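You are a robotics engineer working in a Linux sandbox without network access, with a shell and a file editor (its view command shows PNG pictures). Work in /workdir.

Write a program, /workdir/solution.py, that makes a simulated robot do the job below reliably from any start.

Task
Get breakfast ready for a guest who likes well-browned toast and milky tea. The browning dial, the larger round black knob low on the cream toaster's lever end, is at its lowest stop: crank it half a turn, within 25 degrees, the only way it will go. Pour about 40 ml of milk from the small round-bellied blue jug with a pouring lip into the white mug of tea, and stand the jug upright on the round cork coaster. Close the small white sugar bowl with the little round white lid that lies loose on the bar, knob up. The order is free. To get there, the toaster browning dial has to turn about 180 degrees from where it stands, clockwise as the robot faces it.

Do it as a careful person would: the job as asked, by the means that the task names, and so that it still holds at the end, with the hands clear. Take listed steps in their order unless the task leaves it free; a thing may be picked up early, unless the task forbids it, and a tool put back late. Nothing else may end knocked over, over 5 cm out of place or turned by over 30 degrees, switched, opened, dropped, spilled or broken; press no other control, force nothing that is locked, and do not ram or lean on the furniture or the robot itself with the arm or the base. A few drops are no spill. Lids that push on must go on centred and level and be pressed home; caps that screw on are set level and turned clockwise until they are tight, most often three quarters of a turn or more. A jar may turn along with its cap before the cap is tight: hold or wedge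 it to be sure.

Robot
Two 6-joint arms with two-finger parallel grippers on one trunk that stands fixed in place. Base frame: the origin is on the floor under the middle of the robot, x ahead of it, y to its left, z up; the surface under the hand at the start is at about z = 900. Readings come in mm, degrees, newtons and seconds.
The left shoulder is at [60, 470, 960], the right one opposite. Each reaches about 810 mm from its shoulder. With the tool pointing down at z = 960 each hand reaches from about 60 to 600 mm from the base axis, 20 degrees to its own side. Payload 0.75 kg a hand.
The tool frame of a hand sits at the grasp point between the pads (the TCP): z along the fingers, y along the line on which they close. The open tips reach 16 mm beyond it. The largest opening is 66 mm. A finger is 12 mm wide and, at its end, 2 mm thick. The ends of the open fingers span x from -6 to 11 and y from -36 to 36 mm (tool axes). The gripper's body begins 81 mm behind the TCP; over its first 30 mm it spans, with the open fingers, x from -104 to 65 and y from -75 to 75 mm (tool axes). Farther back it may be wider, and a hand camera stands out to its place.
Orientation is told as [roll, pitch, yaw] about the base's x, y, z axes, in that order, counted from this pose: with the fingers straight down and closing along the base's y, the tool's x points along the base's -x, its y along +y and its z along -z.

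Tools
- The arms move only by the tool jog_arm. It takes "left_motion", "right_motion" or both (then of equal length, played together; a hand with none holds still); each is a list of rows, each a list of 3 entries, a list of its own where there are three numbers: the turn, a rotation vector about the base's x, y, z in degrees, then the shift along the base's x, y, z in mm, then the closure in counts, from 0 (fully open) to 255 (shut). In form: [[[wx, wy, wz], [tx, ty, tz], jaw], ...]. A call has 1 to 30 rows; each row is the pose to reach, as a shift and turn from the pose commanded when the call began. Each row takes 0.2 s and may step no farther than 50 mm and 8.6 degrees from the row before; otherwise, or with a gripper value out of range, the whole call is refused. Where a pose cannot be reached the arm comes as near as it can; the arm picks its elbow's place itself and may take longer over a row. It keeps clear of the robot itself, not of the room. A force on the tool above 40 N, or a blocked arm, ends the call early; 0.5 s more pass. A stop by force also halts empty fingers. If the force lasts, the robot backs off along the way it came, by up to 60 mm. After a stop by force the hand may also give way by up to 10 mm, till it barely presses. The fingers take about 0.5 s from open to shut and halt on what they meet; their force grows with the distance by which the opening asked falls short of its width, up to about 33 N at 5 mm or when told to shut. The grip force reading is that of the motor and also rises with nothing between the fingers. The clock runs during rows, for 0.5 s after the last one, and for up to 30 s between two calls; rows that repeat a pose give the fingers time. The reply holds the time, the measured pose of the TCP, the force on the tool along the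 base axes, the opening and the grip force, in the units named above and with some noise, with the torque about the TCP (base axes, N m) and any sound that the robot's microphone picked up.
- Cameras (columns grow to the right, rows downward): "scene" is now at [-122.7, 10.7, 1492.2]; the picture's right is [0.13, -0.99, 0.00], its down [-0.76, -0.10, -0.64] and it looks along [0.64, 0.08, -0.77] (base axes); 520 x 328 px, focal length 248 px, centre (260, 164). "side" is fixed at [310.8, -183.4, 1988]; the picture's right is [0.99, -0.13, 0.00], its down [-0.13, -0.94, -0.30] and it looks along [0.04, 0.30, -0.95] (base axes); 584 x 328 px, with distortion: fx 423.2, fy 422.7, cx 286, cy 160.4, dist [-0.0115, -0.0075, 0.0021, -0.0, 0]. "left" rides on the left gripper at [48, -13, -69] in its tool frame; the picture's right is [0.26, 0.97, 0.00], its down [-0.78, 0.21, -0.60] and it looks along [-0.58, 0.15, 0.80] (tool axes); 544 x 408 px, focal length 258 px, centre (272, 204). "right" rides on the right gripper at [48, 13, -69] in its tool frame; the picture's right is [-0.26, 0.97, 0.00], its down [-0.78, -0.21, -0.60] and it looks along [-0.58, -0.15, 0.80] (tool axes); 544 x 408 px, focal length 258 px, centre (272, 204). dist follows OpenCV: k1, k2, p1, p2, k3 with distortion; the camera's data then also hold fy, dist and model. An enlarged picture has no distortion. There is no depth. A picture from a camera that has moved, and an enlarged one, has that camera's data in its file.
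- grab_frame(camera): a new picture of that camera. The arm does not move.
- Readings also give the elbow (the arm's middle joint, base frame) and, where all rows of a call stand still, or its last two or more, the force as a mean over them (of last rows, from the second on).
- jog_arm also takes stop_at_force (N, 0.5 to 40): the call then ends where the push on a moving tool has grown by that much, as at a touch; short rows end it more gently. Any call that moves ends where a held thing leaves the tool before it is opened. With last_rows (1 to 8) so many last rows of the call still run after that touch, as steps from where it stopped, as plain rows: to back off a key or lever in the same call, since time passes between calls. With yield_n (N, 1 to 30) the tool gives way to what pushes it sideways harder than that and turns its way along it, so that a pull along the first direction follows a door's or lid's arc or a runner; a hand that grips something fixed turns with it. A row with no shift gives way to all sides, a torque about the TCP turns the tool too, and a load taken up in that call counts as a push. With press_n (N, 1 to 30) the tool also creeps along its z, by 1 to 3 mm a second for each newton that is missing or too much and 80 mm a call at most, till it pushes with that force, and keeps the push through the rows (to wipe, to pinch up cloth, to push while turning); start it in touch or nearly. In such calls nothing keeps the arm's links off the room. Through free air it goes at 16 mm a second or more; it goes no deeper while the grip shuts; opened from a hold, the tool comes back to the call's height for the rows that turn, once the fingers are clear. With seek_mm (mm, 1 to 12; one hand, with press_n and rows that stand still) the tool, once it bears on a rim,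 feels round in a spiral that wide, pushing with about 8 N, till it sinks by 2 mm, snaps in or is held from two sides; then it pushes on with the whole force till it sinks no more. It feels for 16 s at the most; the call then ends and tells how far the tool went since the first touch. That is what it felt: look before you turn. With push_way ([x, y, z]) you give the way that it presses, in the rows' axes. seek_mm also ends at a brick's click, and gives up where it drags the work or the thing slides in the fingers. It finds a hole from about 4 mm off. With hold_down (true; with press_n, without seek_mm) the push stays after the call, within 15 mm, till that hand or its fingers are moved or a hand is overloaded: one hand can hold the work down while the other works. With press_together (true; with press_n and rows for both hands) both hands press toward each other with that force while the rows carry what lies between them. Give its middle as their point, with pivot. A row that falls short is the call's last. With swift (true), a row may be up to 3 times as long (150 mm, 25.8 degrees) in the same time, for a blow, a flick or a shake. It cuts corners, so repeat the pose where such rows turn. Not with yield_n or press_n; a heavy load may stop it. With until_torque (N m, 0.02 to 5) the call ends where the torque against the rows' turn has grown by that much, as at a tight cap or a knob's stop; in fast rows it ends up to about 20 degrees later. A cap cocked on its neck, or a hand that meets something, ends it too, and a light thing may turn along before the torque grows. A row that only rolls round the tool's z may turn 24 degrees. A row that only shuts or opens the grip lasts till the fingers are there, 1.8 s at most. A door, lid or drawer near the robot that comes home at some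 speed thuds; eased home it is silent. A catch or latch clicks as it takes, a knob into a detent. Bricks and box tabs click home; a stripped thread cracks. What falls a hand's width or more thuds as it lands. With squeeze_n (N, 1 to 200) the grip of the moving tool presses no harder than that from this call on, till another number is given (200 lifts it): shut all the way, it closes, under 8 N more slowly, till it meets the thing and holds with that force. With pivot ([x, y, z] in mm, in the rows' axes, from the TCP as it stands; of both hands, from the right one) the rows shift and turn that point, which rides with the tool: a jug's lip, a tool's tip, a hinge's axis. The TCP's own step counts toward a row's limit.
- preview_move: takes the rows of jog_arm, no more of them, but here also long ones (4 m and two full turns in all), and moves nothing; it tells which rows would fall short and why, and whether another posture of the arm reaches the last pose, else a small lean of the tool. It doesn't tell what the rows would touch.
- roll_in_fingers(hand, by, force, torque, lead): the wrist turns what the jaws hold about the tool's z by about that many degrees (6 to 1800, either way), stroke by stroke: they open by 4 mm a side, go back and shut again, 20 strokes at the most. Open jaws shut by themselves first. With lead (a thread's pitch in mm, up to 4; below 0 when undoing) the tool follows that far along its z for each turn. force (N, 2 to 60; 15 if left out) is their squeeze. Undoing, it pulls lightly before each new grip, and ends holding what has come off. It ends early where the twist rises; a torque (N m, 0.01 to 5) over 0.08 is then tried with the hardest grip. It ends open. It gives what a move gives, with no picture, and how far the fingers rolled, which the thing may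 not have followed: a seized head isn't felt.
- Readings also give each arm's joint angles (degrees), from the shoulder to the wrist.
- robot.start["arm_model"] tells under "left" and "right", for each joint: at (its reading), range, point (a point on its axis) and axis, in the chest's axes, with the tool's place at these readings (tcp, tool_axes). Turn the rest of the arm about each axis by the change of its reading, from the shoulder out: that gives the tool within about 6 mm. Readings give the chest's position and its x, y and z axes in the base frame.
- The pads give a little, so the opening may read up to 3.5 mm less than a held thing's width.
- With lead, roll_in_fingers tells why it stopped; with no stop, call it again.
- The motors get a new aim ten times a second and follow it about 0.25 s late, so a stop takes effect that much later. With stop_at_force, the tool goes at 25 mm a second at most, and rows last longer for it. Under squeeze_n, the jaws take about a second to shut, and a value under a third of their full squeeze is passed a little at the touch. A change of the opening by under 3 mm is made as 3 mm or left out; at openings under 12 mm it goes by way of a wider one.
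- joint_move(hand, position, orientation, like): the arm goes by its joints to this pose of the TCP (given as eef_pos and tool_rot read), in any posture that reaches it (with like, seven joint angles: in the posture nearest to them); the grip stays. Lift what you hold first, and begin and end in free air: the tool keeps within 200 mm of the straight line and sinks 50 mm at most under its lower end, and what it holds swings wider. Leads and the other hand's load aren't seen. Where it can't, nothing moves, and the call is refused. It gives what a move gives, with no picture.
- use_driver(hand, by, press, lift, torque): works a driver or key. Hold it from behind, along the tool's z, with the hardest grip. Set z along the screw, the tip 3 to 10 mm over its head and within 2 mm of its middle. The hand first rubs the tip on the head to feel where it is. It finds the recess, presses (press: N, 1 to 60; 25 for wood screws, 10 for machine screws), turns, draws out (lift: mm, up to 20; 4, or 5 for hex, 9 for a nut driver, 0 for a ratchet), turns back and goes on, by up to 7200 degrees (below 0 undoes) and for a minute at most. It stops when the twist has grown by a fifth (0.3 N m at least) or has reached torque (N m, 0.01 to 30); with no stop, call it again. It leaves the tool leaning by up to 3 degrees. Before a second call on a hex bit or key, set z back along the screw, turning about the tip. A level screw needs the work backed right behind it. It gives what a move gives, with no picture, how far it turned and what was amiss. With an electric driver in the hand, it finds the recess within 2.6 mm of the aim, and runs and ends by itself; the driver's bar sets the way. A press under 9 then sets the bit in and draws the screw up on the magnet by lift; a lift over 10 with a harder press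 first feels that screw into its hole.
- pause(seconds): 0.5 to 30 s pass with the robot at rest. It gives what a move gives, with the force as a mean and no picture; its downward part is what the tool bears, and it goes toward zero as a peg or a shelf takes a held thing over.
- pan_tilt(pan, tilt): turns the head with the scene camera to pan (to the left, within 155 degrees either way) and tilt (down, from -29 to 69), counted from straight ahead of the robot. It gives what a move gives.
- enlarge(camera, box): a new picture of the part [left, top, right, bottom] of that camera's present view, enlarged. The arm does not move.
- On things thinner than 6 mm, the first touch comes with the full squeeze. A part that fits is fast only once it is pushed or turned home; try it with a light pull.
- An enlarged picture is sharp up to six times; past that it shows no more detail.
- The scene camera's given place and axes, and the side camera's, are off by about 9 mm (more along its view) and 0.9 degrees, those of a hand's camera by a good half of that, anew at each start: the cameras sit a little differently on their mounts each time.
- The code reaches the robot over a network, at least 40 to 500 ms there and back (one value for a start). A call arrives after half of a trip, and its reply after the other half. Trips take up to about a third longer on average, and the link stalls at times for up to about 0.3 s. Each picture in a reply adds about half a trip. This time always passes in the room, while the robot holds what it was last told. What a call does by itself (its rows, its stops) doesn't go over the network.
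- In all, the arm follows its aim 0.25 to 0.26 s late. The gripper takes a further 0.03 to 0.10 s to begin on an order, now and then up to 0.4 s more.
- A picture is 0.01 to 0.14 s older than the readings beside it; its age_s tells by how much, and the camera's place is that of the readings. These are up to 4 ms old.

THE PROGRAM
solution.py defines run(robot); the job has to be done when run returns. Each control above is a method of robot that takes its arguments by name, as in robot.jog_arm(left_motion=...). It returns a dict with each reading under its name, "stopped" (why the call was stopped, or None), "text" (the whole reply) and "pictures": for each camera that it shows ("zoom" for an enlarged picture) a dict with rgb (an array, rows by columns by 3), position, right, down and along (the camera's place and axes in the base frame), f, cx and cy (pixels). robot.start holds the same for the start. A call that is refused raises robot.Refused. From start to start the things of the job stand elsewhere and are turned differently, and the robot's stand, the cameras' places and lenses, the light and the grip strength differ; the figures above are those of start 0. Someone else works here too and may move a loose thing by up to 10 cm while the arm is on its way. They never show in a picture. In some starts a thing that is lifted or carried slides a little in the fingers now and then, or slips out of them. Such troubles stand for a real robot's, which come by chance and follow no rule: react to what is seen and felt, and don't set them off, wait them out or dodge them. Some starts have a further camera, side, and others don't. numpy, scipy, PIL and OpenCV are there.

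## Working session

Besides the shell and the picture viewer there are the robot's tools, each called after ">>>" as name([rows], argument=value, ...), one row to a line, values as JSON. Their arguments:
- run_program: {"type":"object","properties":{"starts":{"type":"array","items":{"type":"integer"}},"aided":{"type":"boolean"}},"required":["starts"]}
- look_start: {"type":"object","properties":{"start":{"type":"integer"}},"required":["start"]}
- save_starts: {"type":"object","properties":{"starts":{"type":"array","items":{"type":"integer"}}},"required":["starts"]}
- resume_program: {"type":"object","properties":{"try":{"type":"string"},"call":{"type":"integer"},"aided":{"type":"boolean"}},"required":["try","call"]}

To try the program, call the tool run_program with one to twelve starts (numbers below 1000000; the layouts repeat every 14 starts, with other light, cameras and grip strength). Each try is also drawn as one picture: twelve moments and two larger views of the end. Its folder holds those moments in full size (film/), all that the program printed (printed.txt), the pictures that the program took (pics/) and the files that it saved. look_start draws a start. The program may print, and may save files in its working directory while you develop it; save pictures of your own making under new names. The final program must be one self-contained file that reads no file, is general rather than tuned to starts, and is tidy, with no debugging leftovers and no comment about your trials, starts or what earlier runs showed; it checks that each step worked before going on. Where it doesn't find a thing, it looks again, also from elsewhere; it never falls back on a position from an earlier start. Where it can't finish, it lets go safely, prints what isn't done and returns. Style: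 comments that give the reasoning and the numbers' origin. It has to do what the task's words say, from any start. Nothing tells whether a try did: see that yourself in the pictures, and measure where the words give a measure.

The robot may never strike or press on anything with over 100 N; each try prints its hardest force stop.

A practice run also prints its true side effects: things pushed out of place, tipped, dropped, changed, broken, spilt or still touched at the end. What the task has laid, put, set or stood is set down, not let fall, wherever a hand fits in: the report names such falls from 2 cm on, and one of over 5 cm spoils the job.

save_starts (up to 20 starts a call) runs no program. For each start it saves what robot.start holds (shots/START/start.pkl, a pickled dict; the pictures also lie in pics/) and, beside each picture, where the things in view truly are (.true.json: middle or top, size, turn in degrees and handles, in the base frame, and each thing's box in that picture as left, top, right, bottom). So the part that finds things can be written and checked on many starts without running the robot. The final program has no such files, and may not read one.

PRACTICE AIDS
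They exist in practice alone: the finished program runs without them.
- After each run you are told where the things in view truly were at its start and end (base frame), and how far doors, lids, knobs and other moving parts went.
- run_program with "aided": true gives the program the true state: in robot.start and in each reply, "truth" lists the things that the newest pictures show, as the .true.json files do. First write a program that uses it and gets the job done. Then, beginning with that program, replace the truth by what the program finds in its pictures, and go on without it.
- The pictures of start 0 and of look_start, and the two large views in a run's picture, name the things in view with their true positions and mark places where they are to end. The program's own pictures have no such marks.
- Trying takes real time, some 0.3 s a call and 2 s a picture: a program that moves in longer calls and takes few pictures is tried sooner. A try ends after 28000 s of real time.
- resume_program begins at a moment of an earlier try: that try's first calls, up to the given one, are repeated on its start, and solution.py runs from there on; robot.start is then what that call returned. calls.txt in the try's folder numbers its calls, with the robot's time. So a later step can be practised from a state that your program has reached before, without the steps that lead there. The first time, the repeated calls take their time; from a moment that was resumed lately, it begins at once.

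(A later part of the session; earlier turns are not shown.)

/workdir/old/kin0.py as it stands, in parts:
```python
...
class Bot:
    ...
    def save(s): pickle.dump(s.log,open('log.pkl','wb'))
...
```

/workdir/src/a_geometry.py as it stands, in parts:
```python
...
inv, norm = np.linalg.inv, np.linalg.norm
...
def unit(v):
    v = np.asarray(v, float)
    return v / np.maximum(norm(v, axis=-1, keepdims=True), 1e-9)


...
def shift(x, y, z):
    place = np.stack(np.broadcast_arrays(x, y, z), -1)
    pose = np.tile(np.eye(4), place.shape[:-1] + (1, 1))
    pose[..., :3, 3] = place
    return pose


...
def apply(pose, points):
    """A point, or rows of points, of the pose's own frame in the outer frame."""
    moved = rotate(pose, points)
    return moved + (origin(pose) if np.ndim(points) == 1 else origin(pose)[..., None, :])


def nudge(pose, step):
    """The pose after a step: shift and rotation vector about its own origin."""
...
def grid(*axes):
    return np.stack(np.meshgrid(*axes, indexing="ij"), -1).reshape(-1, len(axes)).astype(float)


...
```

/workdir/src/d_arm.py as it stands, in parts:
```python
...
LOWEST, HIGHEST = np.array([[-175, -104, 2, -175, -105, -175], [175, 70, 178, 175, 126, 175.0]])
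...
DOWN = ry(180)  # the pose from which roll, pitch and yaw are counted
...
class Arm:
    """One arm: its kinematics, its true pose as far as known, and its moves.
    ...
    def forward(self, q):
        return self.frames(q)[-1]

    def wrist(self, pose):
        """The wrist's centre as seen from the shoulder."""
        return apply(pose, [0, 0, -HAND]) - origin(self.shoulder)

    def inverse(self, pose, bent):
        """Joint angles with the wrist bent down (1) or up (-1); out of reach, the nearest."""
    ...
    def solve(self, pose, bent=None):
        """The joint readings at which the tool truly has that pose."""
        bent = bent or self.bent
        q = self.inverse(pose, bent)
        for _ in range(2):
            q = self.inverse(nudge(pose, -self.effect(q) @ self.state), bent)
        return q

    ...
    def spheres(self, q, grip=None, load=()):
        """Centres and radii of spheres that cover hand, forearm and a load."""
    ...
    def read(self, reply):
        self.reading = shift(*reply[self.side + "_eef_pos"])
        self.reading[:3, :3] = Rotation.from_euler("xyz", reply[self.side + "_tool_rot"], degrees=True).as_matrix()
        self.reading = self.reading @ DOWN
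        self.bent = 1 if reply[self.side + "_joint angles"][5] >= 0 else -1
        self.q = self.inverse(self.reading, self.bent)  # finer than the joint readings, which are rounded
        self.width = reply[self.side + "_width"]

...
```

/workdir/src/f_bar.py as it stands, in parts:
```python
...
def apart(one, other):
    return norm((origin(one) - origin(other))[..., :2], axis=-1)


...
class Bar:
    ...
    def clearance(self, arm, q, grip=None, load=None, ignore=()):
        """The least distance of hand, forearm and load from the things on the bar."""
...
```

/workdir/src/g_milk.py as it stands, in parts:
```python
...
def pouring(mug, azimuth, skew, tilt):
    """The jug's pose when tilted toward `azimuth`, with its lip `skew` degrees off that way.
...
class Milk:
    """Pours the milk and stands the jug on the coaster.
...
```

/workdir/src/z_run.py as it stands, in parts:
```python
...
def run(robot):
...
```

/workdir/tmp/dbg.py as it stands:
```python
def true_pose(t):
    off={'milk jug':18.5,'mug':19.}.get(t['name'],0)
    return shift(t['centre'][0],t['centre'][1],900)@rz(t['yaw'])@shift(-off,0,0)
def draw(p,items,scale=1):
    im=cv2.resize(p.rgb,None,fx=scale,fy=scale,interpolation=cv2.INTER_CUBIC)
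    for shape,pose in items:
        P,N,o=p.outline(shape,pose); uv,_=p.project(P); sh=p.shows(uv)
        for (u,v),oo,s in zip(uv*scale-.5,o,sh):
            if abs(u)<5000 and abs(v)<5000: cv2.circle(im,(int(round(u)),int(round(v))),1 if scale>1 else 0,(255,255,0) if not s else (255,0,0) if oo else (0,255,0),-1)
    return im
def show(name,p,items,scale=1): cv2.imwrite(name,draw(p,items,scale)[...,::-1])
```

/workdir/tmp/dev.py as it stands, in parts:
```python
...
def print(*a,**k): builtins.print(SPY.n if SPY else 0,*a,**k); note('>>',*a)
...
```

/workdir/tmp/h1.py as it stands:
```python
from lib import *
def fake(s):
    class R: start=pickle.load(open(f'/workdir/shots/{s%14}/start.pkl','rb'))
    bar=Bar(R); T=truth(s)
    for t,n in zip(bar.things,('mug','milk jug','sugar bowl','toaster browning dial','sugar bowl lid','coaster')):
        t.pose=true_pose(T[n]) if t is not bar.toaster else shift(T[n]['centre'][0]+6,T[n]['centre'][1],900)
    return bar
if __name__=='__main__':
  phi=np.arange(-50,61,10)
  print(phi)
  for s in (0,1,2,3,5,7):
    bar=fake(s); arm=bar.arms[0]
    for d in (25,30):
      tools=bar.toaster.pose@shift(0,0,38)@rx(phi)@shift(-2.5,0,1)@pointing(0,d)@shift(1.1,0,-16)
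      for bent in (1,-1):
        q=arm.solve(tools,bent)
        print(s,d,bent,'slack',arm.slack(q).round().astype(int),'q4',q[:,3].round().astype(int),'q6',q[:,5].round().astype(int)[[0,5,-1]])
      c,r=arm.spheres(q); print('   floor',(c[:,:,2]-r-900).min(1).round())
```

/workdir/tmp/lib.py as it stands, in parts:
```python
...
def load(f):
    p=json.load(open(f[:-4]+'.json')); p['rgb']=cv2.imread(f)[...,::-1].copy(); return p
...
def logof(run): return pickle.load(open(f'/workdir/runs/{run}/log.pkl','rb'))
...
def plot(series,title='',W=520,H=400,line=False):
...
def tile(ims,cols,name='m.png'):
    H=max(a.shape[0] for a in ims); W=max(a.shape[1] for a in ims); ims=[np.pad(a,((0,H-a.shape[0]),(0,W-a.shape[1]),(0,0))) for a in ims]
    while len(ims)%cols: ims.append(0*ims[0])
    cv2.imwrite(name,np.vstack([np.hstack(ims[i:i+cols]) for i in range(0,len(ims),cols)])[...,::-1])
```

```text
truly, at the start (base frame, mm): sugar bowl lid middle [446.0, -266.0, 918.0], turned -91.0 degrees; sugar bowl middle [373.0, -68.0, 932.0], turned 99.0 degrees; toaster browning dial middle [532.0, 350.0, 938.0], turned to 0.0 degrees (shut 0.0, open 250.0); milk jug middle [371.0, 85.0, 950.0], turned 40.0 degrees; mug middle [628.0, 154.0, 947.0], turned 50.0 degrees; coaster middle [438.0, 232.0, 903.0], turned 157.0 degrees; slice of bread middle [389.0, -430.0, 913.0]; side plate middle [390.0, -430.0, 910.0], turned -90.0 degrees; tealight middle [560.0, -510.0, 908.0], turned -90.0 degrees; toaster cancel button middle [535.0, 410.0, 938.0], slid to -0.0 (shut 0.0, open 2.0); toaster lever middle [641.0, 380.0, 1026.0], slid to -0.0 (shut 0.0, open 76.0); kitchen scale tare button middle [464.0, -805.0, 919.0], slid to -0.0 (shut 0.0, open 2.0); kitchen scale middle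 [550.0, -750.0, 909.0], turned -90.0 degrees
truly, at the end (base frame, mm): sugar bowl lid middle [374.0, -70.0, 976.0], turned -71.0 degrees; sugar bowl middle [374.0, -70.0, 932.0], turned 99.0 degrees; toaster browning dial middle [532.0, 351.0, 938.0], turned to 175.9 degrees (shut 0.0, open 250.0); milk jug middle [264.0, 45.0, 928.0], turned 41.0 degrees; mug middle [628.0, 154.0, 947.0], turned 50.0 degrees; coaster middle [438.0, 232.0, 903.0], turned 157.0 degrees; slice of bread middle [389.0, -430.0, 913.0]; side plate middle [390.0, -430.0, 910.0], turned -90.0 degrees; tealight middle [560.0, -510.0, 908.0], turned -90.0 degrees; toaster lever middle [641.0, 381.0, 1026.0], slid to -0.0 (shut 0.0, open 76.0); kitchen scale tare button middle [464.0, -805.0, 919.0], slid to -0.0 (shut 0.0, open 2.0)
truly, parts that move: toaster browning dial turns from 0 (shut) to 250 (open) degrees: 0 at the start, 0 to 175.9 on the way, 175.9 at the end; toaster cancel button slides from 0 (shut) to 2 (open) mm: -0 at the start, -0 to -0 on the way, -0 at the end; toaster lever slides from 0 (shut) to 76 (open) mm: -0 at the start, -0 to -0 on the way, -0 at the end; kitchen scale tare button slides from 0 (shut) to 2 (open) mm: -0 at the start, -0 to -0 on the way, -0 at the end; top bar drawer slides from 0 (shut) to 390 (open) mm: 0 at the start, 0 to 0 on the way, 0 at the end; dial turns from 0 (shut) to 355 (open) degrees: 0 at the start, 0 to 0 on the way, 0 at the end; middle bar drawer slides from 0 (shut) to 390 (open) mm: 0 at the start, 0 to 0 on the way, 0 at the end; kettle switch turns from 0 (shut) to 14 (open) degrees: 0 at the start, 0 to 0 on the way, 0 at the end
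commanded pose is now the measured one
507 STOPPED stopped in row 4 (left hand): the force on the tool passed its limit at 40 N (the readings are from after the stop); the commanded pose is now the measured one
509 STOPPED stopped in row 3 (left hand): the force on the tool passed its limit at 40 N (the readings are from after the stop); the commanded pose is now the measured one
511 STOPPED stopped in row 18 (left hand): the force on the tool passed its limit at 40 N (the readings are from after the stop); the commanded pose is now the measured one
511 Trouble with the milk: the left arm was stopped: stopped in row 18 (left hand): the force on the tool passed its limit at 40 N (the readings are from after the stop); the commanded pose is now the measured one.
514 STOPPED stopped in row 3 (left hand): the force on the tool passed its limit at 40 N (the readings are from after the stop); the commanded pose is now the measured one
516 STOPPED stopped in row 3 (left hand): the force on the tool passed its limit at 40 N (the readings are from after the stop); the commanded pose is now the measured one
518 STOPPED stopped in row 5 (left hand): the force on the tool passed its limit at 40 N (the readings are from after the stop); the commanded pose is now the measured one
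540 take jug left [319.7  19. ] dip 45 aside 47
554 pour [  2.5 250.   20. ]
555 STOPPED stopped in row 7 (left hand): the held thing left the tool; the commanded pose is now the measured one
555 Trouble with the milk: the left arm was stopped: stopped in row 7 (left hand): the held thing left the tool; the commanded pose is now the measured one.
575 take jug left [313.2  -6.5] dip 45 aside 47
588 pour [  2.6 250.   20. ]
589 STOPPED stopped in row 6 (left hand): the held thing left the tool; the commanded pose is now the measured one
589 Trouble with the milk: the left arm was stopped: stopped in row 6 (left hand): the held thing left the tool; the commanded pose is now the measured one.
611 take jug left [305.3 -18.3] dip 45 aside 47
626 pour [  2.5 250.   20. ]
627 STOPPED stopped in row 8 (left hand): the held thing left the tool; the commanded pose is now the measured one
627 Trouble with the milk: the left arm was stopped: stopped in row 8 (left hand): the held thing left the tool; the commanded pose is now the measured one.
801 Not done: the milk could not be checked (the jug is not to be seen); the lid could not be checked (the lid is not to be seen).
801 robot t 1071 real 2681 cpu 142

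start 22: the program ran to its end; ended at 781 s after 584 calls; force stops 38, the hardest at 40 N; side effects: none; picture: runs/013_start22/film.png
truly, at the start (base frame, mm): sugar bowl lid middle [397.0, -357.0, 918.0], turned 122.0 degrees; sugar bowl middle [455.0, -224.0, 932.0], turned -132.0 degrees; toaster browning dial middle [532.0, 250.0, 938.0], turned to 0.0 degrees (shut 0.0, open 250.0); milk jug middle [365.0, -60.0, 950.0], turned -107.0 degrees; mug middle [557.0, -43.0, 947.0], turned 161.0 degrees; coaster middle [344.0, 121.0, 903.0], turned 122.0 degrees; slice of bread middle [389.0, -530.0, 913.0]; side plate middle [390.0, -530.0, 910.0], turned -90.0 degrees; tealight middle [560.0, -610.0, 908.0], turned -90.0 degrees; toaster lever middle [641.0, 280.0, 1026.0], slid to -0.0 (shut 0.0, open 76.0); teaspoon middle [615.0, -340.0, 907.0], turned -82.0 degrees
truly, at the end (base frame, mm): sugar bowl lid middle [456.0, -223.0, 976.0], turned 133.0 degrees; sugar bowl middle [456.0, -224.0, 932.0], turned -131.0 degrees; toaster browning dial middle [531.0, 251.0, 938.0], turned to 178.4 degrees (shut 0.0, open 250.0); milk jug middle [366.0, 122.0, 956.0], turned -1.0 degrees; mug middle [557.0, -43.0, 947.0], turned 161.0 degrees; coaster middle [344.0, 120.0, 903.0], turned 122.0 degrees; slice of bread middle [389.0, -530.0, 913.0]; side plate middle [390.0, -530.0, 910.0], turned -90.0 degrees; tealight middle [560.0, -610.0, 908.0], turned -90.0 degrees
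truly, parts that move: toaster browning dial turns from 0 (shut) to 250 (open) degrees: 0 at the start, 0 to 178.4 on the way, 178.4 at the end; toaster lever slides from 0 (shut) to 76 (open) mm: -0 at the start, -0 to -0 on the way, -0 at the end; toaster cancel button slides from 0 (shut) to 2 (open) mm: -0 at the start, -0 to -0 on the way, -0 at the end; top bar drawer slides from 0 (shut) to 390 (open) mm: 0 at the start, 0 to 0 on the way, 0 at the end; dial turns from 0 (shut) to 355 (open) degrees: 0 at the start, 0 to 0 on the way, 0 at the end; middle bar drawer slides from 0 (shut) to 390 (open) mm: 0 at the start, 0 to 0 on the way, 0 at the end; kettle switch turns from 0 (shut) to 14 (open) degrees: 0 at the start, 0 to 0 on the way, 0 at the end; kettle lid turns from 0 (shut) to 82 (open) degrees: -0 at the start, -0 to -0 on the way, -0 at the end
easured one
317 STOPPED stopped in row 11 (right hand): the force on the tool passed its limit at 40 N (the readings are from after the stop); the commanded pose is now the measured one
319 STOPPED stopped in row 5 (right hand): the force on the tool passed its limit at 40 N (the readings are from after the stop); the commanded pose is now the measured one
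322 STOPPED stopped in row 9 (right hand): the force on the tool passed its limit at 40 N (the readings are from after the stop); the commanded pose is now the measured one
325 STOPPED stopped in row 7 (right hand): the force on the tool passed its limit at 40 N (the readings are from after the stop); the commanded pose is now the measured one
327 Trouble with the milk: the right arm was stopped: stopped in row 11 (right hand): the force on the tool passed its limit at 40 N (the readings are from after the stop); the commanded pose is now the measured one.
346 take jug right [365.2 -30.5] dip 45 aside -47
359 pour [  3.4 130.  -28. ]
360 STOPPED stopped in row 7 (right hand): the held thing left the tool; the commanded pose is now the measured one
360 Trouble with the milk: the right arm was stopped: stopped in row 7 (right hand): the held thing left the tool; the commanded pose is now the measured one.
374 take jug right [372.5 -12.8] dip 45 aside -47
388 pour [  3.4 130.  -28. ]
393 STOPPED stopped in row 30 (right hand): the force on the tool passed its limit at 40 N (the readings are from after the stop); the commanded pose is now the measured one
466 poured 39.7 tilt 69.8
468 STOPPED stopped in row 6 (right hand): the force on the tool passed its limit at 40 N (the readings are from after the stop); the commanded pose is now the measured one
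470 STOPPED stopped in row 16 (right hand): the force on the tool passed its limit at 40 N (the readings are from after the stop); the commanded pose is now the measured one
472 STOPPED stopped in row 13 (right hand): the force on the tool passed its limit at 40 N (the readings are from after the stop); the commanded pose is now the measured one
472 Trouble with the milk: the right arm was stopped: stopped in row 13 (right hand): the force on the tool passed its limit at 40 N (the readings are from after the stop); the commanded pose is now the measured one.
496 take lid right [ 387.3 -344.8] dip 60 aside -160
538 take jug left [374.1 -11.6] dip 45 aside -140
584 Done: dial turned 181 degrees, 39 ml poured, jug and lid in place.
584 robot t 775 real 1972 cpu 75

start 24: the program ran to its end; ended at 359 s after 294 calls; force stops 2, the hardest at 40 N; side effects: none; picture: runs/013_start24/film.png
truly, at the start (base frame, mm): sugar bowl lid middle [493.0, -131.0, 918.0], turned -80.0 degrees; sugar bowl middle [315.0, -133.0, 932.0], turned -152.0 degrees; toaster browning dial middle [532.0, 250.0, 938.0], turned to 0.0 degrees (shut 0.0, open 250.0); milk jug middle [324.0, 67.0, 950.0], turned 46.0 degrees; mug middle [582.0, 32.0, 947.0], turned -154.0 degrees; coaster middle [283.0, 348.0, 903.0], turned 116.0 degrees; slice of bread middle [389.0, -530.0, 913.0]; side plate middle [390.0, -530.0, 910.0], turned -90.0 degrees; toaster cancel button middle [535.0, 310.0, 938.0], slid to -0.0 (shut 0.0, open 2.0); tealight middle [560.0, -610.0, 908.0], turned -90.0 degrees; toaster lever middle [641.0, 280.0, 1026.0], slid to -0.0 (shut 0.0, open 76.0); teaspoon middle [615.0, -340.0, 907.0], turned -82.0 degrees; toaster middle [672.0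, 280.0, 995.0], turned -90.0 degrees
truly, at the end (base frame, mm): sugar bowl lid middle [316.0, -133.0, 976.0], turned -69.0 degrees; sugar bowl middle [315.0, -133.0, 932.0], turned -152.0 degrees; toaster browning dial middle [531.0, 250.0, 938.0], turned to 178.5 degrees (shut 0.0, open 250.0); milk jug middle [303.0, 345.0, 956.0], turned 1.0 degrees; mug middle [582.0, 32.0, 947.0], turned -154.0 degrees; coaster middle [283.0, 348.0, 903.0], turned 116.0 degrees; slice of bread middle [389.0, -530.0, 913.0]; side plate middle [390.0, -530.0, 910.0], turned -90.0 degrees; tealight middle [560.0, -610.0, 908.0], turned -90.0 degrees
truly, parts that move: toaster browning dial turns from 0 (shut) to 250 (open) degrees: 0 at the start, 0 to 178.5 on the way, 178.5 at the end; toaster cancel button slides from 0 (shut) to 2 (open) mm: -0 at the start, -0 to -0 on the way, -0 at the end; toaster lever slides from 0 (shut) to 76 (open) mm: -0 at the start, -0 to -0 on the way, -0 at the end; top bar drawer slides from 0 (shut) to 390 (open) mm: 0 at the start, 0 to 0 on the way, 0 at the end; dial turns from 0 (shut) to 355 (open) degrees: 0 at the start, 0 to 0 on the way, 0 at the end; middle bar drawer slides from 0 (shut) to 390 (open) mm: 0 at the start, 0 to 0 on the way, 0 at the end; kettle lid turns from 0 (shut) to 82 (open) degrees: -0 at the start, -0 to -0 on the way, -0 at the end; kettle switch turns from 0 (shut) to 14 (open) degrees: 0 at the start, 0 to 0 on the way, 0 at the end
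87 take jug left [309.4  49.6] dip 45 aside 47
108 pour [  5.2 220.   28. ]
151 STOPPED stopped in row 1 (left hand): the force on the tool passed its limit at 40 N (the readings are from after the stop); the commanded pose is now the measured one
164 STOPPED stopped in row 5 (left hand): the force on the tool passed its limit at 40 N (the readings are from after the stop); the commanded pose is now the measured one
200 poured 38.8 tilt 71.1
229 take lid right [ 489.6 -134.9] dip 70 aside -140
294 Done: dial turned 183 degrees, 39 ml poured, jug and lid in place.
294 robot t 357 real 1277 cpu 37

start 26: the program ran to its end; ended at 410 s after 339 calls; force stops 5, the hardest at 40 N; side effects: none; picture: runs/013_start26/film.png
truly, at the start (base frame, mm): sugar bowl lid middle [499.0, -306.0, 918.0], turned 171.0 degrees; sugar bowl middle [356.0, -158.0, 932.0], turned 49.0 degrees; toaster browning dial middle [532.0, 250.0, 938.0], turned to 0.0 degrees (shut 0.0, open 250.0); milk jug middle [479.0, 183.0, 950.0], turned -83.0 degrees; mug middle [555.0, -19.0, 947.0], turned 169.0 degrees; coaster middle [309.0, 135.0, 903.0], turned -46.0 degrees; slice of bread middle [389.0, -530.0, 913.0]; side plate middle [390.0, -530.0, 910.0], turned -90.0 degrees; tealight middle [560.0, -610.0, 908.0], turned -90.0 degrees; teaspoon middle [615.0, -340.0, 907.0], turned -82.0 degrees; toaster cancel button middle [535.0, 310.0, 938.0], slid to -0.0 (shut 0.0, open 2.0); toaster lever middle [641.0, 280.0, 1026.0], slid to -0.0 (shut 0.0, open 76.0)
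truly, at the end (base frame, mm): sugar bowl lid middle [357.0, -158.0, 976.0], turned -160.0 degrees; sugar bowl middle [356.0, -158.0, 932.0], turned 49.0 degrees; toaster browning dial middle [531.0, 251.0, 938.0], turned to 178.0 degrees (shut 0.0, open 250.0); milk jug middle [315.0, 154.0, 956.0], turned 75.0 degrees; mug middle [555.0, -19.0, 947.0], turned 169.0 degrees; coaster middle [309.0, 135.0, 903.0], turned -46.0 degrees; slice of bread middle [389.0, -530.0, 913.0]; side plate middle [390.0, -530.0, 910.0], turned -90.0 degrees; tealight middle [560.0, -610.0, 908.0], turned -90.0 degrees
truly, parts that move: toaster browning dial turns from 0 (shut) to 250 (open) degrees: 0 at the start, 0 to 178 on the way, 178 at the end; toaster cancel button slides from 0 (shut) to 2 (open) mm: -0 at the start, -0 to -0 on the way, -0 at the end; toaster lever slides from 0 (shut) to 76 (open) mm: -0 at the start, -0 to -0 on the way, -0 at the end; top bar drawer slides from 0 (shut) to 390 (open) mm: 0 at the start, 0 to 0 on the way, 0 at the end; dial turns from 0 (shut) to 355 (open) degrees: 0 at the start, 0 to 0 on the way, 0 at the end; middle bar drawer slides from 0 (shut) to 390 (open) mm: 0 at the start, 0 to 0 on the way, 0 at the end; kettle switch turns from 0 (shut) to 14 (open) degrees: 0 at the start, 0 to 0 on the way, 0 at the end; kettle lid turns from 0 (shut) to 82 (open) degrees: -0 at the start, -0 to -0 on the way, -0 at the end
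15 take jug left [475.2 213.2] dip 45 aside -47
116 take jug right [319.4  42.3] dip 45 aside -47
130 pour [  4.4 140.  -28. ]
171 STOPPED stopped in row 1 (right hand): the force on the tool passed its limit at 40 N (the readings are from after the stop); the commanded pose is now the measured one
180 STOPPED stopped in row 5 (right hand): the force on the tool passed its limit at 40 N (the readings are from after the stop); the commanded pose is now the measured one
182 STOPPED stopped in row 7 (right hand): the force on the tool passed its limit at 40 N (the readings are from after the stop); the commanded pose is now the measured one
201 STOPPED stopped in row 5 (right hand): the force on the tool passed its limit at 40 N (the readings are from after the stop); the commanded pose is now the measured one
203 STOPPED stopped in row 8 (right hand): the force on the tool passed its limit at 40 N (the readings are from after the stop); the commanded pose is now the measured one
220 poured 42.4 tilt 74.6
246 take jug left [318.4   1.1] dip 45 aside -47
292 take lid right [ 498.5 -299.7] dip 70 aside -160
339 Done: dial turned 181 degrees, 40 ml poured, jug and lid in place.
339 robot t 406 real 1552 cpu 47

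start 27: the program ran to its end; ended at 440 s after 364 calls; force stops 0; side effects: none; picture: runs/013_start27/film.png
truly, at the start (base frame, mm): sugar bowl lid middle [512.0, -333.0, 918.0], turned -68.0 degrees; sugar bowl middle [313.0, -274.0, 932.0], turned -117.0 degrees; toaster browning dial middle [532.0, 250.0, 938.0], turned to 0.0 degrees (shut 0.0, open 250.0); milk jug middle [300.0, 45.0, 950.0], turned 81.0 degrees; mug middle [434.0, -116.0, 947.0], turned -121.0 degrees; coaster middle [339.0, 271.0, 903.0], turned 88.0 degrees; slice of bread middle [389.0, -530.0, 913.0]; side plate middle [390.0, -530.0, 910.0], turned -90.0 degrees; tealight middle [560.0, -610.0, 908.0], turned -90.0 degrees; toaster lever middle [641.0, 280.0, 1026.0], slid to -0.0 (shut 0.0, open 76.0); teaspoon middle [615.0, -340.0, 907.0], turned -82.0 degrees
truly, at the end (base frame, mm): sugar bowl lid middle [314.0, -273.0, 976.0], turned -48.0 degrees; sugar bowl middle [313.0, -274.0, 932.0], turned -116.0 degrees; toaster browning dial middle [532.0, 250.0, 938.0], turned to 178.9 degrees (shut 0.0, open 250.0); milk jug middle [360.0, 275.0, 956.0], turned 16.0 degrees; mug middle [434.0, -116.0, 947.0], turned -121.0 degrees; coaster middle [339.0, 270.0, 903.0], turned 88.0 degrees; slice of bread middle [389.0, -530.0, 913.0]; side plate middle [390.0, -530.0, 910.0], turned -90.0 degrees; tealight middle [560.0, -610.0, 908.0], turned -90.0 degrees
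truly, parts that move: toaster browning dial turns from 0 (shut) to 250 (open) degrees: 0 at the start, 0 to 178.9 on the way, 178.9 at the end; toaster lever slides from 0 (shut) to 76 (open) mm: -0 at the start, -0 to -0 on the way, -0 at the end; toaster cancel button slides from 0 (shut) to 2 (open) mm: -0 at the start, -0 to -0 on the way, -0 at the end; top bar drawer slides from 0 (shut) to 390 (open) mm: 0 at the start, 0 to 0 on the way, 0 at the end; dial turns from 0 (shut) to 355 (open) degrees: 0 at the start, 0 to 0 on the way, 0 at the end; middle bar drawer slides from 0 (shut) to 390 (open) mm: 0 at the start, 0 to 0 on the way, 0 at the end; kettle switch turns from 0 (shut) to 14 (open) degrees: 0 at the start, 0 to 0 on the way, 0 at the end
85 take jug left [295.2   5.7] dip 45 aside 0
123 take jug right [ 324.7 -122.1] dip 45 aside 47
145 pour [  0.9 320.    0. ]
249 poured 39.7 tilt 72.2
273 take jug left [ 317.5 -161.8] dip 45 aside 25
318 take lid right [ 506.6 -358.5] dip 70 aside -170
364 Done: dial turned 183 degrees, 37 ml poured, jug and lid in place.
364 robot t 436 real 1594 cpu 47
```

```bash
cd /workdir/tmp && cat > k7.py <<'E'
from lib import *
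def walk(run):
    L=logof(run); s=int(run.split('start')[1])
    class R: start=pickle.load(open(f'/workdir/shots/{s%14}/start.pkl','rb'))
    A={h:Arm(R,h) for h in ('left','right')}; cmd={}
    for e in L:
        if e[0]!='call' or e[2] not in('joint_move','jog_arm'): continue
        _,n,name,k,r=e
        if name=='joint_move':
            h=k['hand']; P=shift(*k['position']); P[:3,:3]=Rotation.from_euler('xyz',k['orientation'],degrees=True).as_matrix(); aims=[P@DOWN]; a0=None
        else:
            h='left' if 'left_motion' in k else 'right'; a0=cmd.get(h)
            aims=[nudge(a0,row[1]+row[0]) for row in k[h+'_motion']] if a0 is not None else None
        a=A[h]; q0=a.q; a.read(r)
        qa=a.inverse(np.array(aims),a.bent) if aims else None
        qa0=a.inverse(a0,a.bent) if a0 is not None else None
        cmd[h]=None if r['stopped'] or not aims else aims[-1]
        yield dict(n=n,h=h,name=name,q0=q0,q=a.q,aims=qa,aim0=qa0,r=r,span=norm(a.wrist(a.reading)),F=np.array(r[h+'_force']),M=np.array(r[h+'_moment']),w=r[h+'_width'],arm=a)
if __name__=='__main__':
  for s in (15,18,20,21,22,24,26):
    last=-9; c=0
    for d in walk(f'013_start{s}'):
        st=d['r']['stopped']
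        if st and 'force' in st:
            if d['n']-last>3 and c<5 and d['aims'] is not None:
                c+=1; k=int(st.split('row ')[1].split()[0])-1; A=np.vstack([d['aim0'],d['aims']]); 
                print(s,d['n'],'row',k+1,'/',len(d['aims']),'span %.0f'%d['span'],'q23',d['q'][1:3].round(),'aim step',(A[k+1]-A[max(k-1,0)])[1:3].round(1),'lag0',(d['q0']-d['aim0'])[1:3].round(1),'q-aim',(d['q']-A[k+1])[1:3].round(1),'F',d['F'].round())
            last=d['n']
E
python3 k7.py
```

```text
15 191 row 12 / 30 span 593 q23 [39. 34.] aim step [-0.8  1.3] lag0 [2.5 0.8] q-aim [3.6 0. ] F [-15. -24. -14.]
15 240 row 12 / 30 span 594 q23 [39. 34.] aim step [-0.8  1.4] lag0 [3.3 1. ] q-aim [ 4.1 -1.1] F [-4. -8. -5.]
15 311 row 13 / 30 span 589 q23 [37. 38.] aim step [-0.5  0.8] lag0 [3.2 1.4] q-aim [ 4.1 -0.7] F [-4. -8. -6.]
15 400 row 3 / 6 span 593 q23 [35. 35.] aim step [-1.1  5.3] lag0 [-0.1  3.3] q-aim [ 4.6 -3.3] F [-26. -22. -21.]
15 500 row 29 / 29 span 593 q23 [38. 35.] aim step [-3.3  3. ] lag0 [1.3 0.5] q-aim [ 4.  -0.6] F [11.  6.  6.]
18 105 row 3 / 8 span 587 q23 [38. 40.] aim step [-0.4  2.4] lag0 [ 4.  -0.2] q-aim [ 4.3 -1.6] F [-5. -2. -4.]
18 121 row 3 / 6 span 596 q23 [40. 32.] aim step [-0.6  8.4] lag0 [1.7 0. ] q-aim [ 4.5 -6.4] F [-28. -14. -18.]
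18 194 row 3 / 27 span 595 q23 [39. 33.] aim step [-3.   6.3] lag0 [0.5 1.7] q-aim [ 6.8 -4.6] F [-28. -15. -18.]
18 240 row 27 / 27 span 588 q23 [38. 40.] aim step [-3.4  2.2] lag0 [0.8 1. ] q-aim [ 4.3 -0.7] F [9. 5. 4.]
18 258 row 3 / 7 span 594 q23 [44. 34.] aim step [-2.1  1.5] lag0 [1.1 0.7] q-aim [ 5.7 -0.9] F [-8. -4. -2.]
20 120 row 3 / 7 span 598 q23 [41. 30.] aim step [-7.6 14.2] lag0 [1.4 0. ] q-aim [ 13.4 -13.7] F [-21.  17. -14.]
20 138 row 3 / 28 span 592 q23 [35. 36.] aim step [-4.7  8.5] lag0 [-0.2  2.7] q-aim [ 9.2 -7.8] F [-23.  18. -16.]
20 205 row 3 / 7 span 599 q23 [41. 29.] aim step [-8.  14.6] lag0 [1.4 0. ] q-aim [ 13.9 -15.4] F [-22.  17. -14.]
20 223 row 3 / 8 span 591 q23 [35. 37.] aim step [-5.5 10.5] lag0 [0.7 1.1] q-aim [ 8.9 -8.2] F [-20.  18. -14.]
20 241 row 3 / 29 span 595 q23 [37. 33.] aim step [-7.9 14.2] lag0 [0.7 0.9] q-aim [ 11.5 -12.2] F [-24.  18. -17.]
21 129 row 19 / 19 span 589 q23 [36. 38.] aim step [-3.7  4.3] lag0 [0.8 1. ] q-aim [3.6 0. ] F [-1.  0. -3.]
21 135 row 30 / 30 span 589 q23 [36. 38.] aim step [-0.4  3.6] lag0 [2.5 0.5] q-aim [ 4.  -2.7] F [-26.  20. -18.]
21 217 row 18 / 18 span 586 q23 [35. 41.] aim step [-4.6  6. ] lag0 [0.4 1.3] q-aim [ 3.8 -0.2] F [-21.  14. -13.]
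21 223 row 30 / 30 span 588 q23 [36. 39.] aim step [-1.1  4.8] lag0 [3.  0.8] q-aim [ 4.9 -4.3] F [-26.  19. -18.]
21 241 row 3 / 6 span 597 q23 [43. 31.] aim step [-1.9  0.8] lag0 [3.4 0.9] q-aim [ 5.7 -1.2] F [ 1. -1.  0.]
22 106 row 10 / 28 span 589 q23 [37. 38.] aim step [ 0.  -0.1] lag0 [0.7 1.2] q-aim [1.  1.1] F [12.  8.  8.]
22 124 row 5 / 14 span 585 q23 [39. 41.] aim step [-0.1  0.6] lag0 [ 3.1 -0.1] q-aim [ 3.8 -0.3] F [-5. -4. -5.]
22 136 row 4 / 7 span 595 q23 [43. 33.] aim step [-2.7  2.2] lag0 [0.7 1.6] q-aim [ 6.4 -2. ] F [-5. -6. -2.]
22 209 row 13 / 30 span 590 q23 [35. 38.] aim step [-0.1  0.1] lag0 [0.8 0.8] q-aim [3.3 1.1] F [13. 11.  8.]
22 255 row 3 / 27 span 590 q23 [37. 38.] aim step [ 0.1 -0.2] lag0 [0.7 1.2] q-aim [0.7 1.8] F [12.  9.  7.]
24 151 row 1 / 1 span 589 q23 [38. 38.] aim step [-0.4  1. ] lag0 [ 4.2 -0. ] q-aim [ 4.1 -0.2] F [-21.  16. -13.]
24 164 row 5 / 18 span 579 q23 [39. 45.] aim step [-0.7  2.2] lag0 [1.2 0.8] q-aim [3.6 0.2] F [-6.  5. -3.]
26 171 row 1 / 1 span 586 q23 [37. 41.] aim step [-0.5  1.7] lag0 [ 4.2 -0. ] q-aim [ 4.2 -0.6] F [-6. -5. -5.]
26 180 row 5 / 18 span 584 q23 [41. 42.] aim step [-0.5  2.1] lag0 [0.7 1.1] q-aim [ 4.6 -2.1] F [-24. -22. -13.]
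26 201 row 5 / 23 span 584 q23 [41. 42.] aim step [-0.6  2.2] lag0 [0.9 1. ] q-aim [ 4.4 -1.6] F [-4. -5. -4.]
```

```bash
cd /workdir/tmp && cat > k8.py <<'E'
from k7 import *
D=[]
for s in (15,16,17,18,19,20,21,22,24,26,27):
    for d in walk(f'013_start{s}'):
        if d['aims'] is not None and not d['r']['stopped']:
            a=d['arm']; u=unit(a.wrist(a.forward(d['q'])))
            D.append((s,d['span'],d['F']@u,norm(d['F']),55<d['w']<63,*(d['q']-d['aims'][-1])[1:3],norm(a.wrist(a.forward(d['q']))[:2])))
D=np.array(D); np.save('k8.npy',D)
held=D[:,4]>0; m=D[:,1]>450
ims=[plot([(D[m&held,1],np.sign(D[m&held,2])*D[m&held,3],(255,0,0),True),(D[m&~held,1],np.sign(D[m&~held,2])*D[m&~held,3],(0,0,255),False)],'signed F vs span',W=700,H=500)]
k=held&(D[:,1]>570)
ims.append(plot([(D[k&c,5],D[k&c,6],col,True) for c,col in ((D[:,2]>28,(255,0,0)),(D[:,2]<-28,(0,0,255)),(abs(D[:,2])<15,(0,160,0)))],'lag3 vs lag2',W=700,H=500))
tile(ims,2)
for lo,hi in ((500,540),(540,560),(560,570),(570,580),(580,590),(590,602)):
    k=held&(D[:,1]>lo)&(D[:,1]<hi); X=np.c_[D[k,5:7],np.ones(k.sum())]; c=np.linalg.lstsq(X,D[k,2],rcond=None)[0]
    print(lo,hi,k.sum(),c,np.std(X@c-D[k,2]).round(1),'max by start',[int(D[k&(D[:,0]==s),3].max(initial=0)) for s in np.unique(D[:,0])])
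E
python3 k8.py
```

```text
500 540 197 [  5.92 -17.81   0.37] 8.5 max by start [29, 11, 27, 28, 19, 0, 23, 26, 21, 21, 25]
540 560 151 [  6.56 -16.18  -2.16] 10.4 max by start [33, 27, 28, 30, 26, 26, 30, 27, 30, 24, 10]
560 570 136 [  9.31 -20.42  -5.85] 10.0 max by start [35, 31, 25, 32, 33, 33, 33, 36, 34, 35, 0]
570 580 84 [ 11.22  -4.23 -20.86] 15.5 max by start [35, 33, 0, 38, 34, 32, 26, 40, 28, 37, 34]
580 590 226 [ 10.73  -6.35 -21.8 ] 16.2 max by start [39, 27, 40, 39, 34, 30, 39, 37, 37, 39, 33]
590 602 168 [  8.03  -4.34 -21.32] 17.5 max by start [39, 0, 36, 37, 36, 34, 39, 36, 0, 0, 0]
```

View /workdir/tmp/m.png

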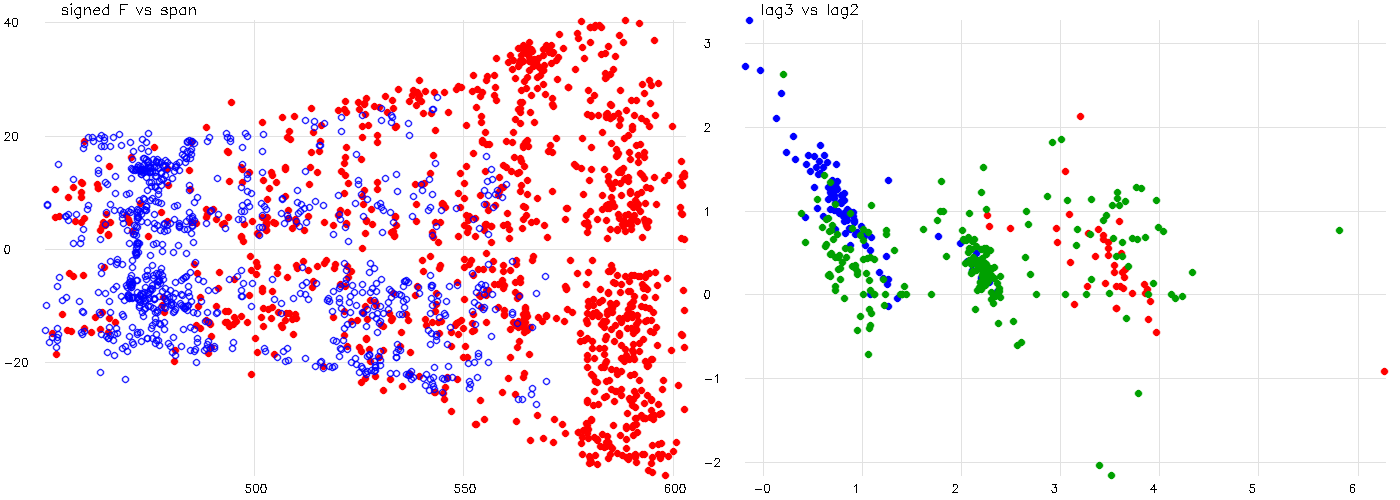

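```bash
cd /workdir/tmp && cat > k9.py <<'E'
from h1 import *
for s in range(14):
    bar=fake(s); m=Milk(bar); out=[]
    for t in bar.things: t.seen=True
    for t0,skews in ((42,(0,10,20,28)),(48,(0,10,20)),(48,(0,10,20,28)),(48,(28,35))):
      best={}
      for h in m.holds:
        if abs(h.aside)>90: continue
        az,sk=grid(np.arange(0,360,10),np.sign(h.aside)*np.array(skews)).T
        jugs=np.stack([pouring(bar.mug.pose,az,sk,t) for t in (t0,58,68,80)])
        q=h.arm.solve(jugs@h.tool,1); span=norm(h.arm.wrist(jugs@h.tool),axis=-1).max(0)
        handle = apply(bar.mug.pose, [(46, 0, 78), (58, 0, 77), (68, 0, 66)])
        centres = apply(jugs, bar.jug.spheres[:, :3])
        oh = (norm(centres[..., None, :] - handle, axis=-1).min(-1) - bar.jug.spheres[:, 3]).min(-1).min(0)
        ok=(np.minimum(q-LOWEST,HIGHEST-q).min(-1).min(0)>5)&(abs(q[...,4]).min(0)>12)&(bar.clearance(h.arm,q,h.grip,bar.jug,[bar.mug]).min(0)>15)&(oh>14)
        span[~ok]=999; i=span.argmin(); best[h]=(span[i],h.arm.side[0],h.dip,h.aside,az[i],sk[i])
      b=min(best.values()); out.append('%d %s %d/%d az%d sk%d'%b)
    print(s,[int(apart(bar.mug.pose,a.shoulder)) for a in bar.arms],' | '.join(out))
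E
python3 k9.py
```

```text
0 [622, 670] 519 l 45/47 az220 sk28 | 531 l 45/47 az220 sk20 | 511 l 45/-47 az60 sk-28 | 496 l 45/47 az210 sk35
1 [777, 640] 536 r 45/-47 az130 sk-28 | 547 r 45/-47 az130 sk-20 | 528 r 45/47 az290 sk28 | 513 r 45/-47 az140 sk-35
2 [841, 612] 510 r 45/47 az290 sk28 | 521 r 45/47 az290 sk20 | 502 r 45/-47 az130 sk-28 | 486 r 45/47 az280 sk35
3 [708, 541] 448 r 45/-47 az140 sk-28 | 459 r 45/-47 az140 sk-20 | 439 r 45/47 az300 sk28 | 423 r 45/-47 az150 sk-35
4 [864, 676] 568 r 45/47 az290 sk28 | 580 r 45/47 az290 sk20 | 561 r 45/-47 az130 sk-28 | 546 r 45/47 az280 sk35
5 [622, 774] 520 l 45/47 az230 sk28 | 531 l 45/47 az230 sk20 | 511 l 45/-47 az70 sk-28 | 496 l 45/47 az220 sk35
6 [650, 751] 544 l 45/-47 az60 sk-28 | 555 l 45/-47 az60 sk-20 | 536 l 45/47 az220 sk28 | 521 l 45/-47 az70 sk-35
7 [646, 824] 543 l 45/47 az240 sk28 | 552 l 45/47 az230 sk20 | 534 l 45/47 az230 sk28 | 518 l 45/-47 az80 sk-35
8 [731, 665] 558 r 45/47 az300 sk28 | 569 r 45/47 az300 sk20 | 550 r 45/-47 az140 sk-28 | 535 r 45/47 az290 sk35
9 [770, 575] 478 r 45/-47 az130 sk-28 | 489 r 45/-47 az130 sk-20 | 469 r 45/47 az290 sk28 | 453 r 45/-47 az140 sk-35
10 [689, 742] 580 l 45/47 az220 sk28 | 591 l 45/47 az220 sk20 | 573 l 45/47 az220 sk28 | 557 l 45/-47 az70 sk-35
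11 [795, 686] 577 r 45/-47 az130 sk-28 | 589 r 45/-47 az130 sk-20 | 570 r 45/47 az290 sk28 | 554 r 45/-47 az140 sk-35
12 [711, 681] 572 r 45/-47 az140 sk-28 | 584 r 45/-47 az140 sk-20 | 565 r 45/47 az300 sk28 | 550 r 45/47 az290 sk35
13 [686, 533] 441 r 45/-47 az140 sk-28 | 452 r 45/-47 az140 sk-20 | 432 r 45/47 az300 sk28 | 416 r 45/-47 az150 sk-35
```

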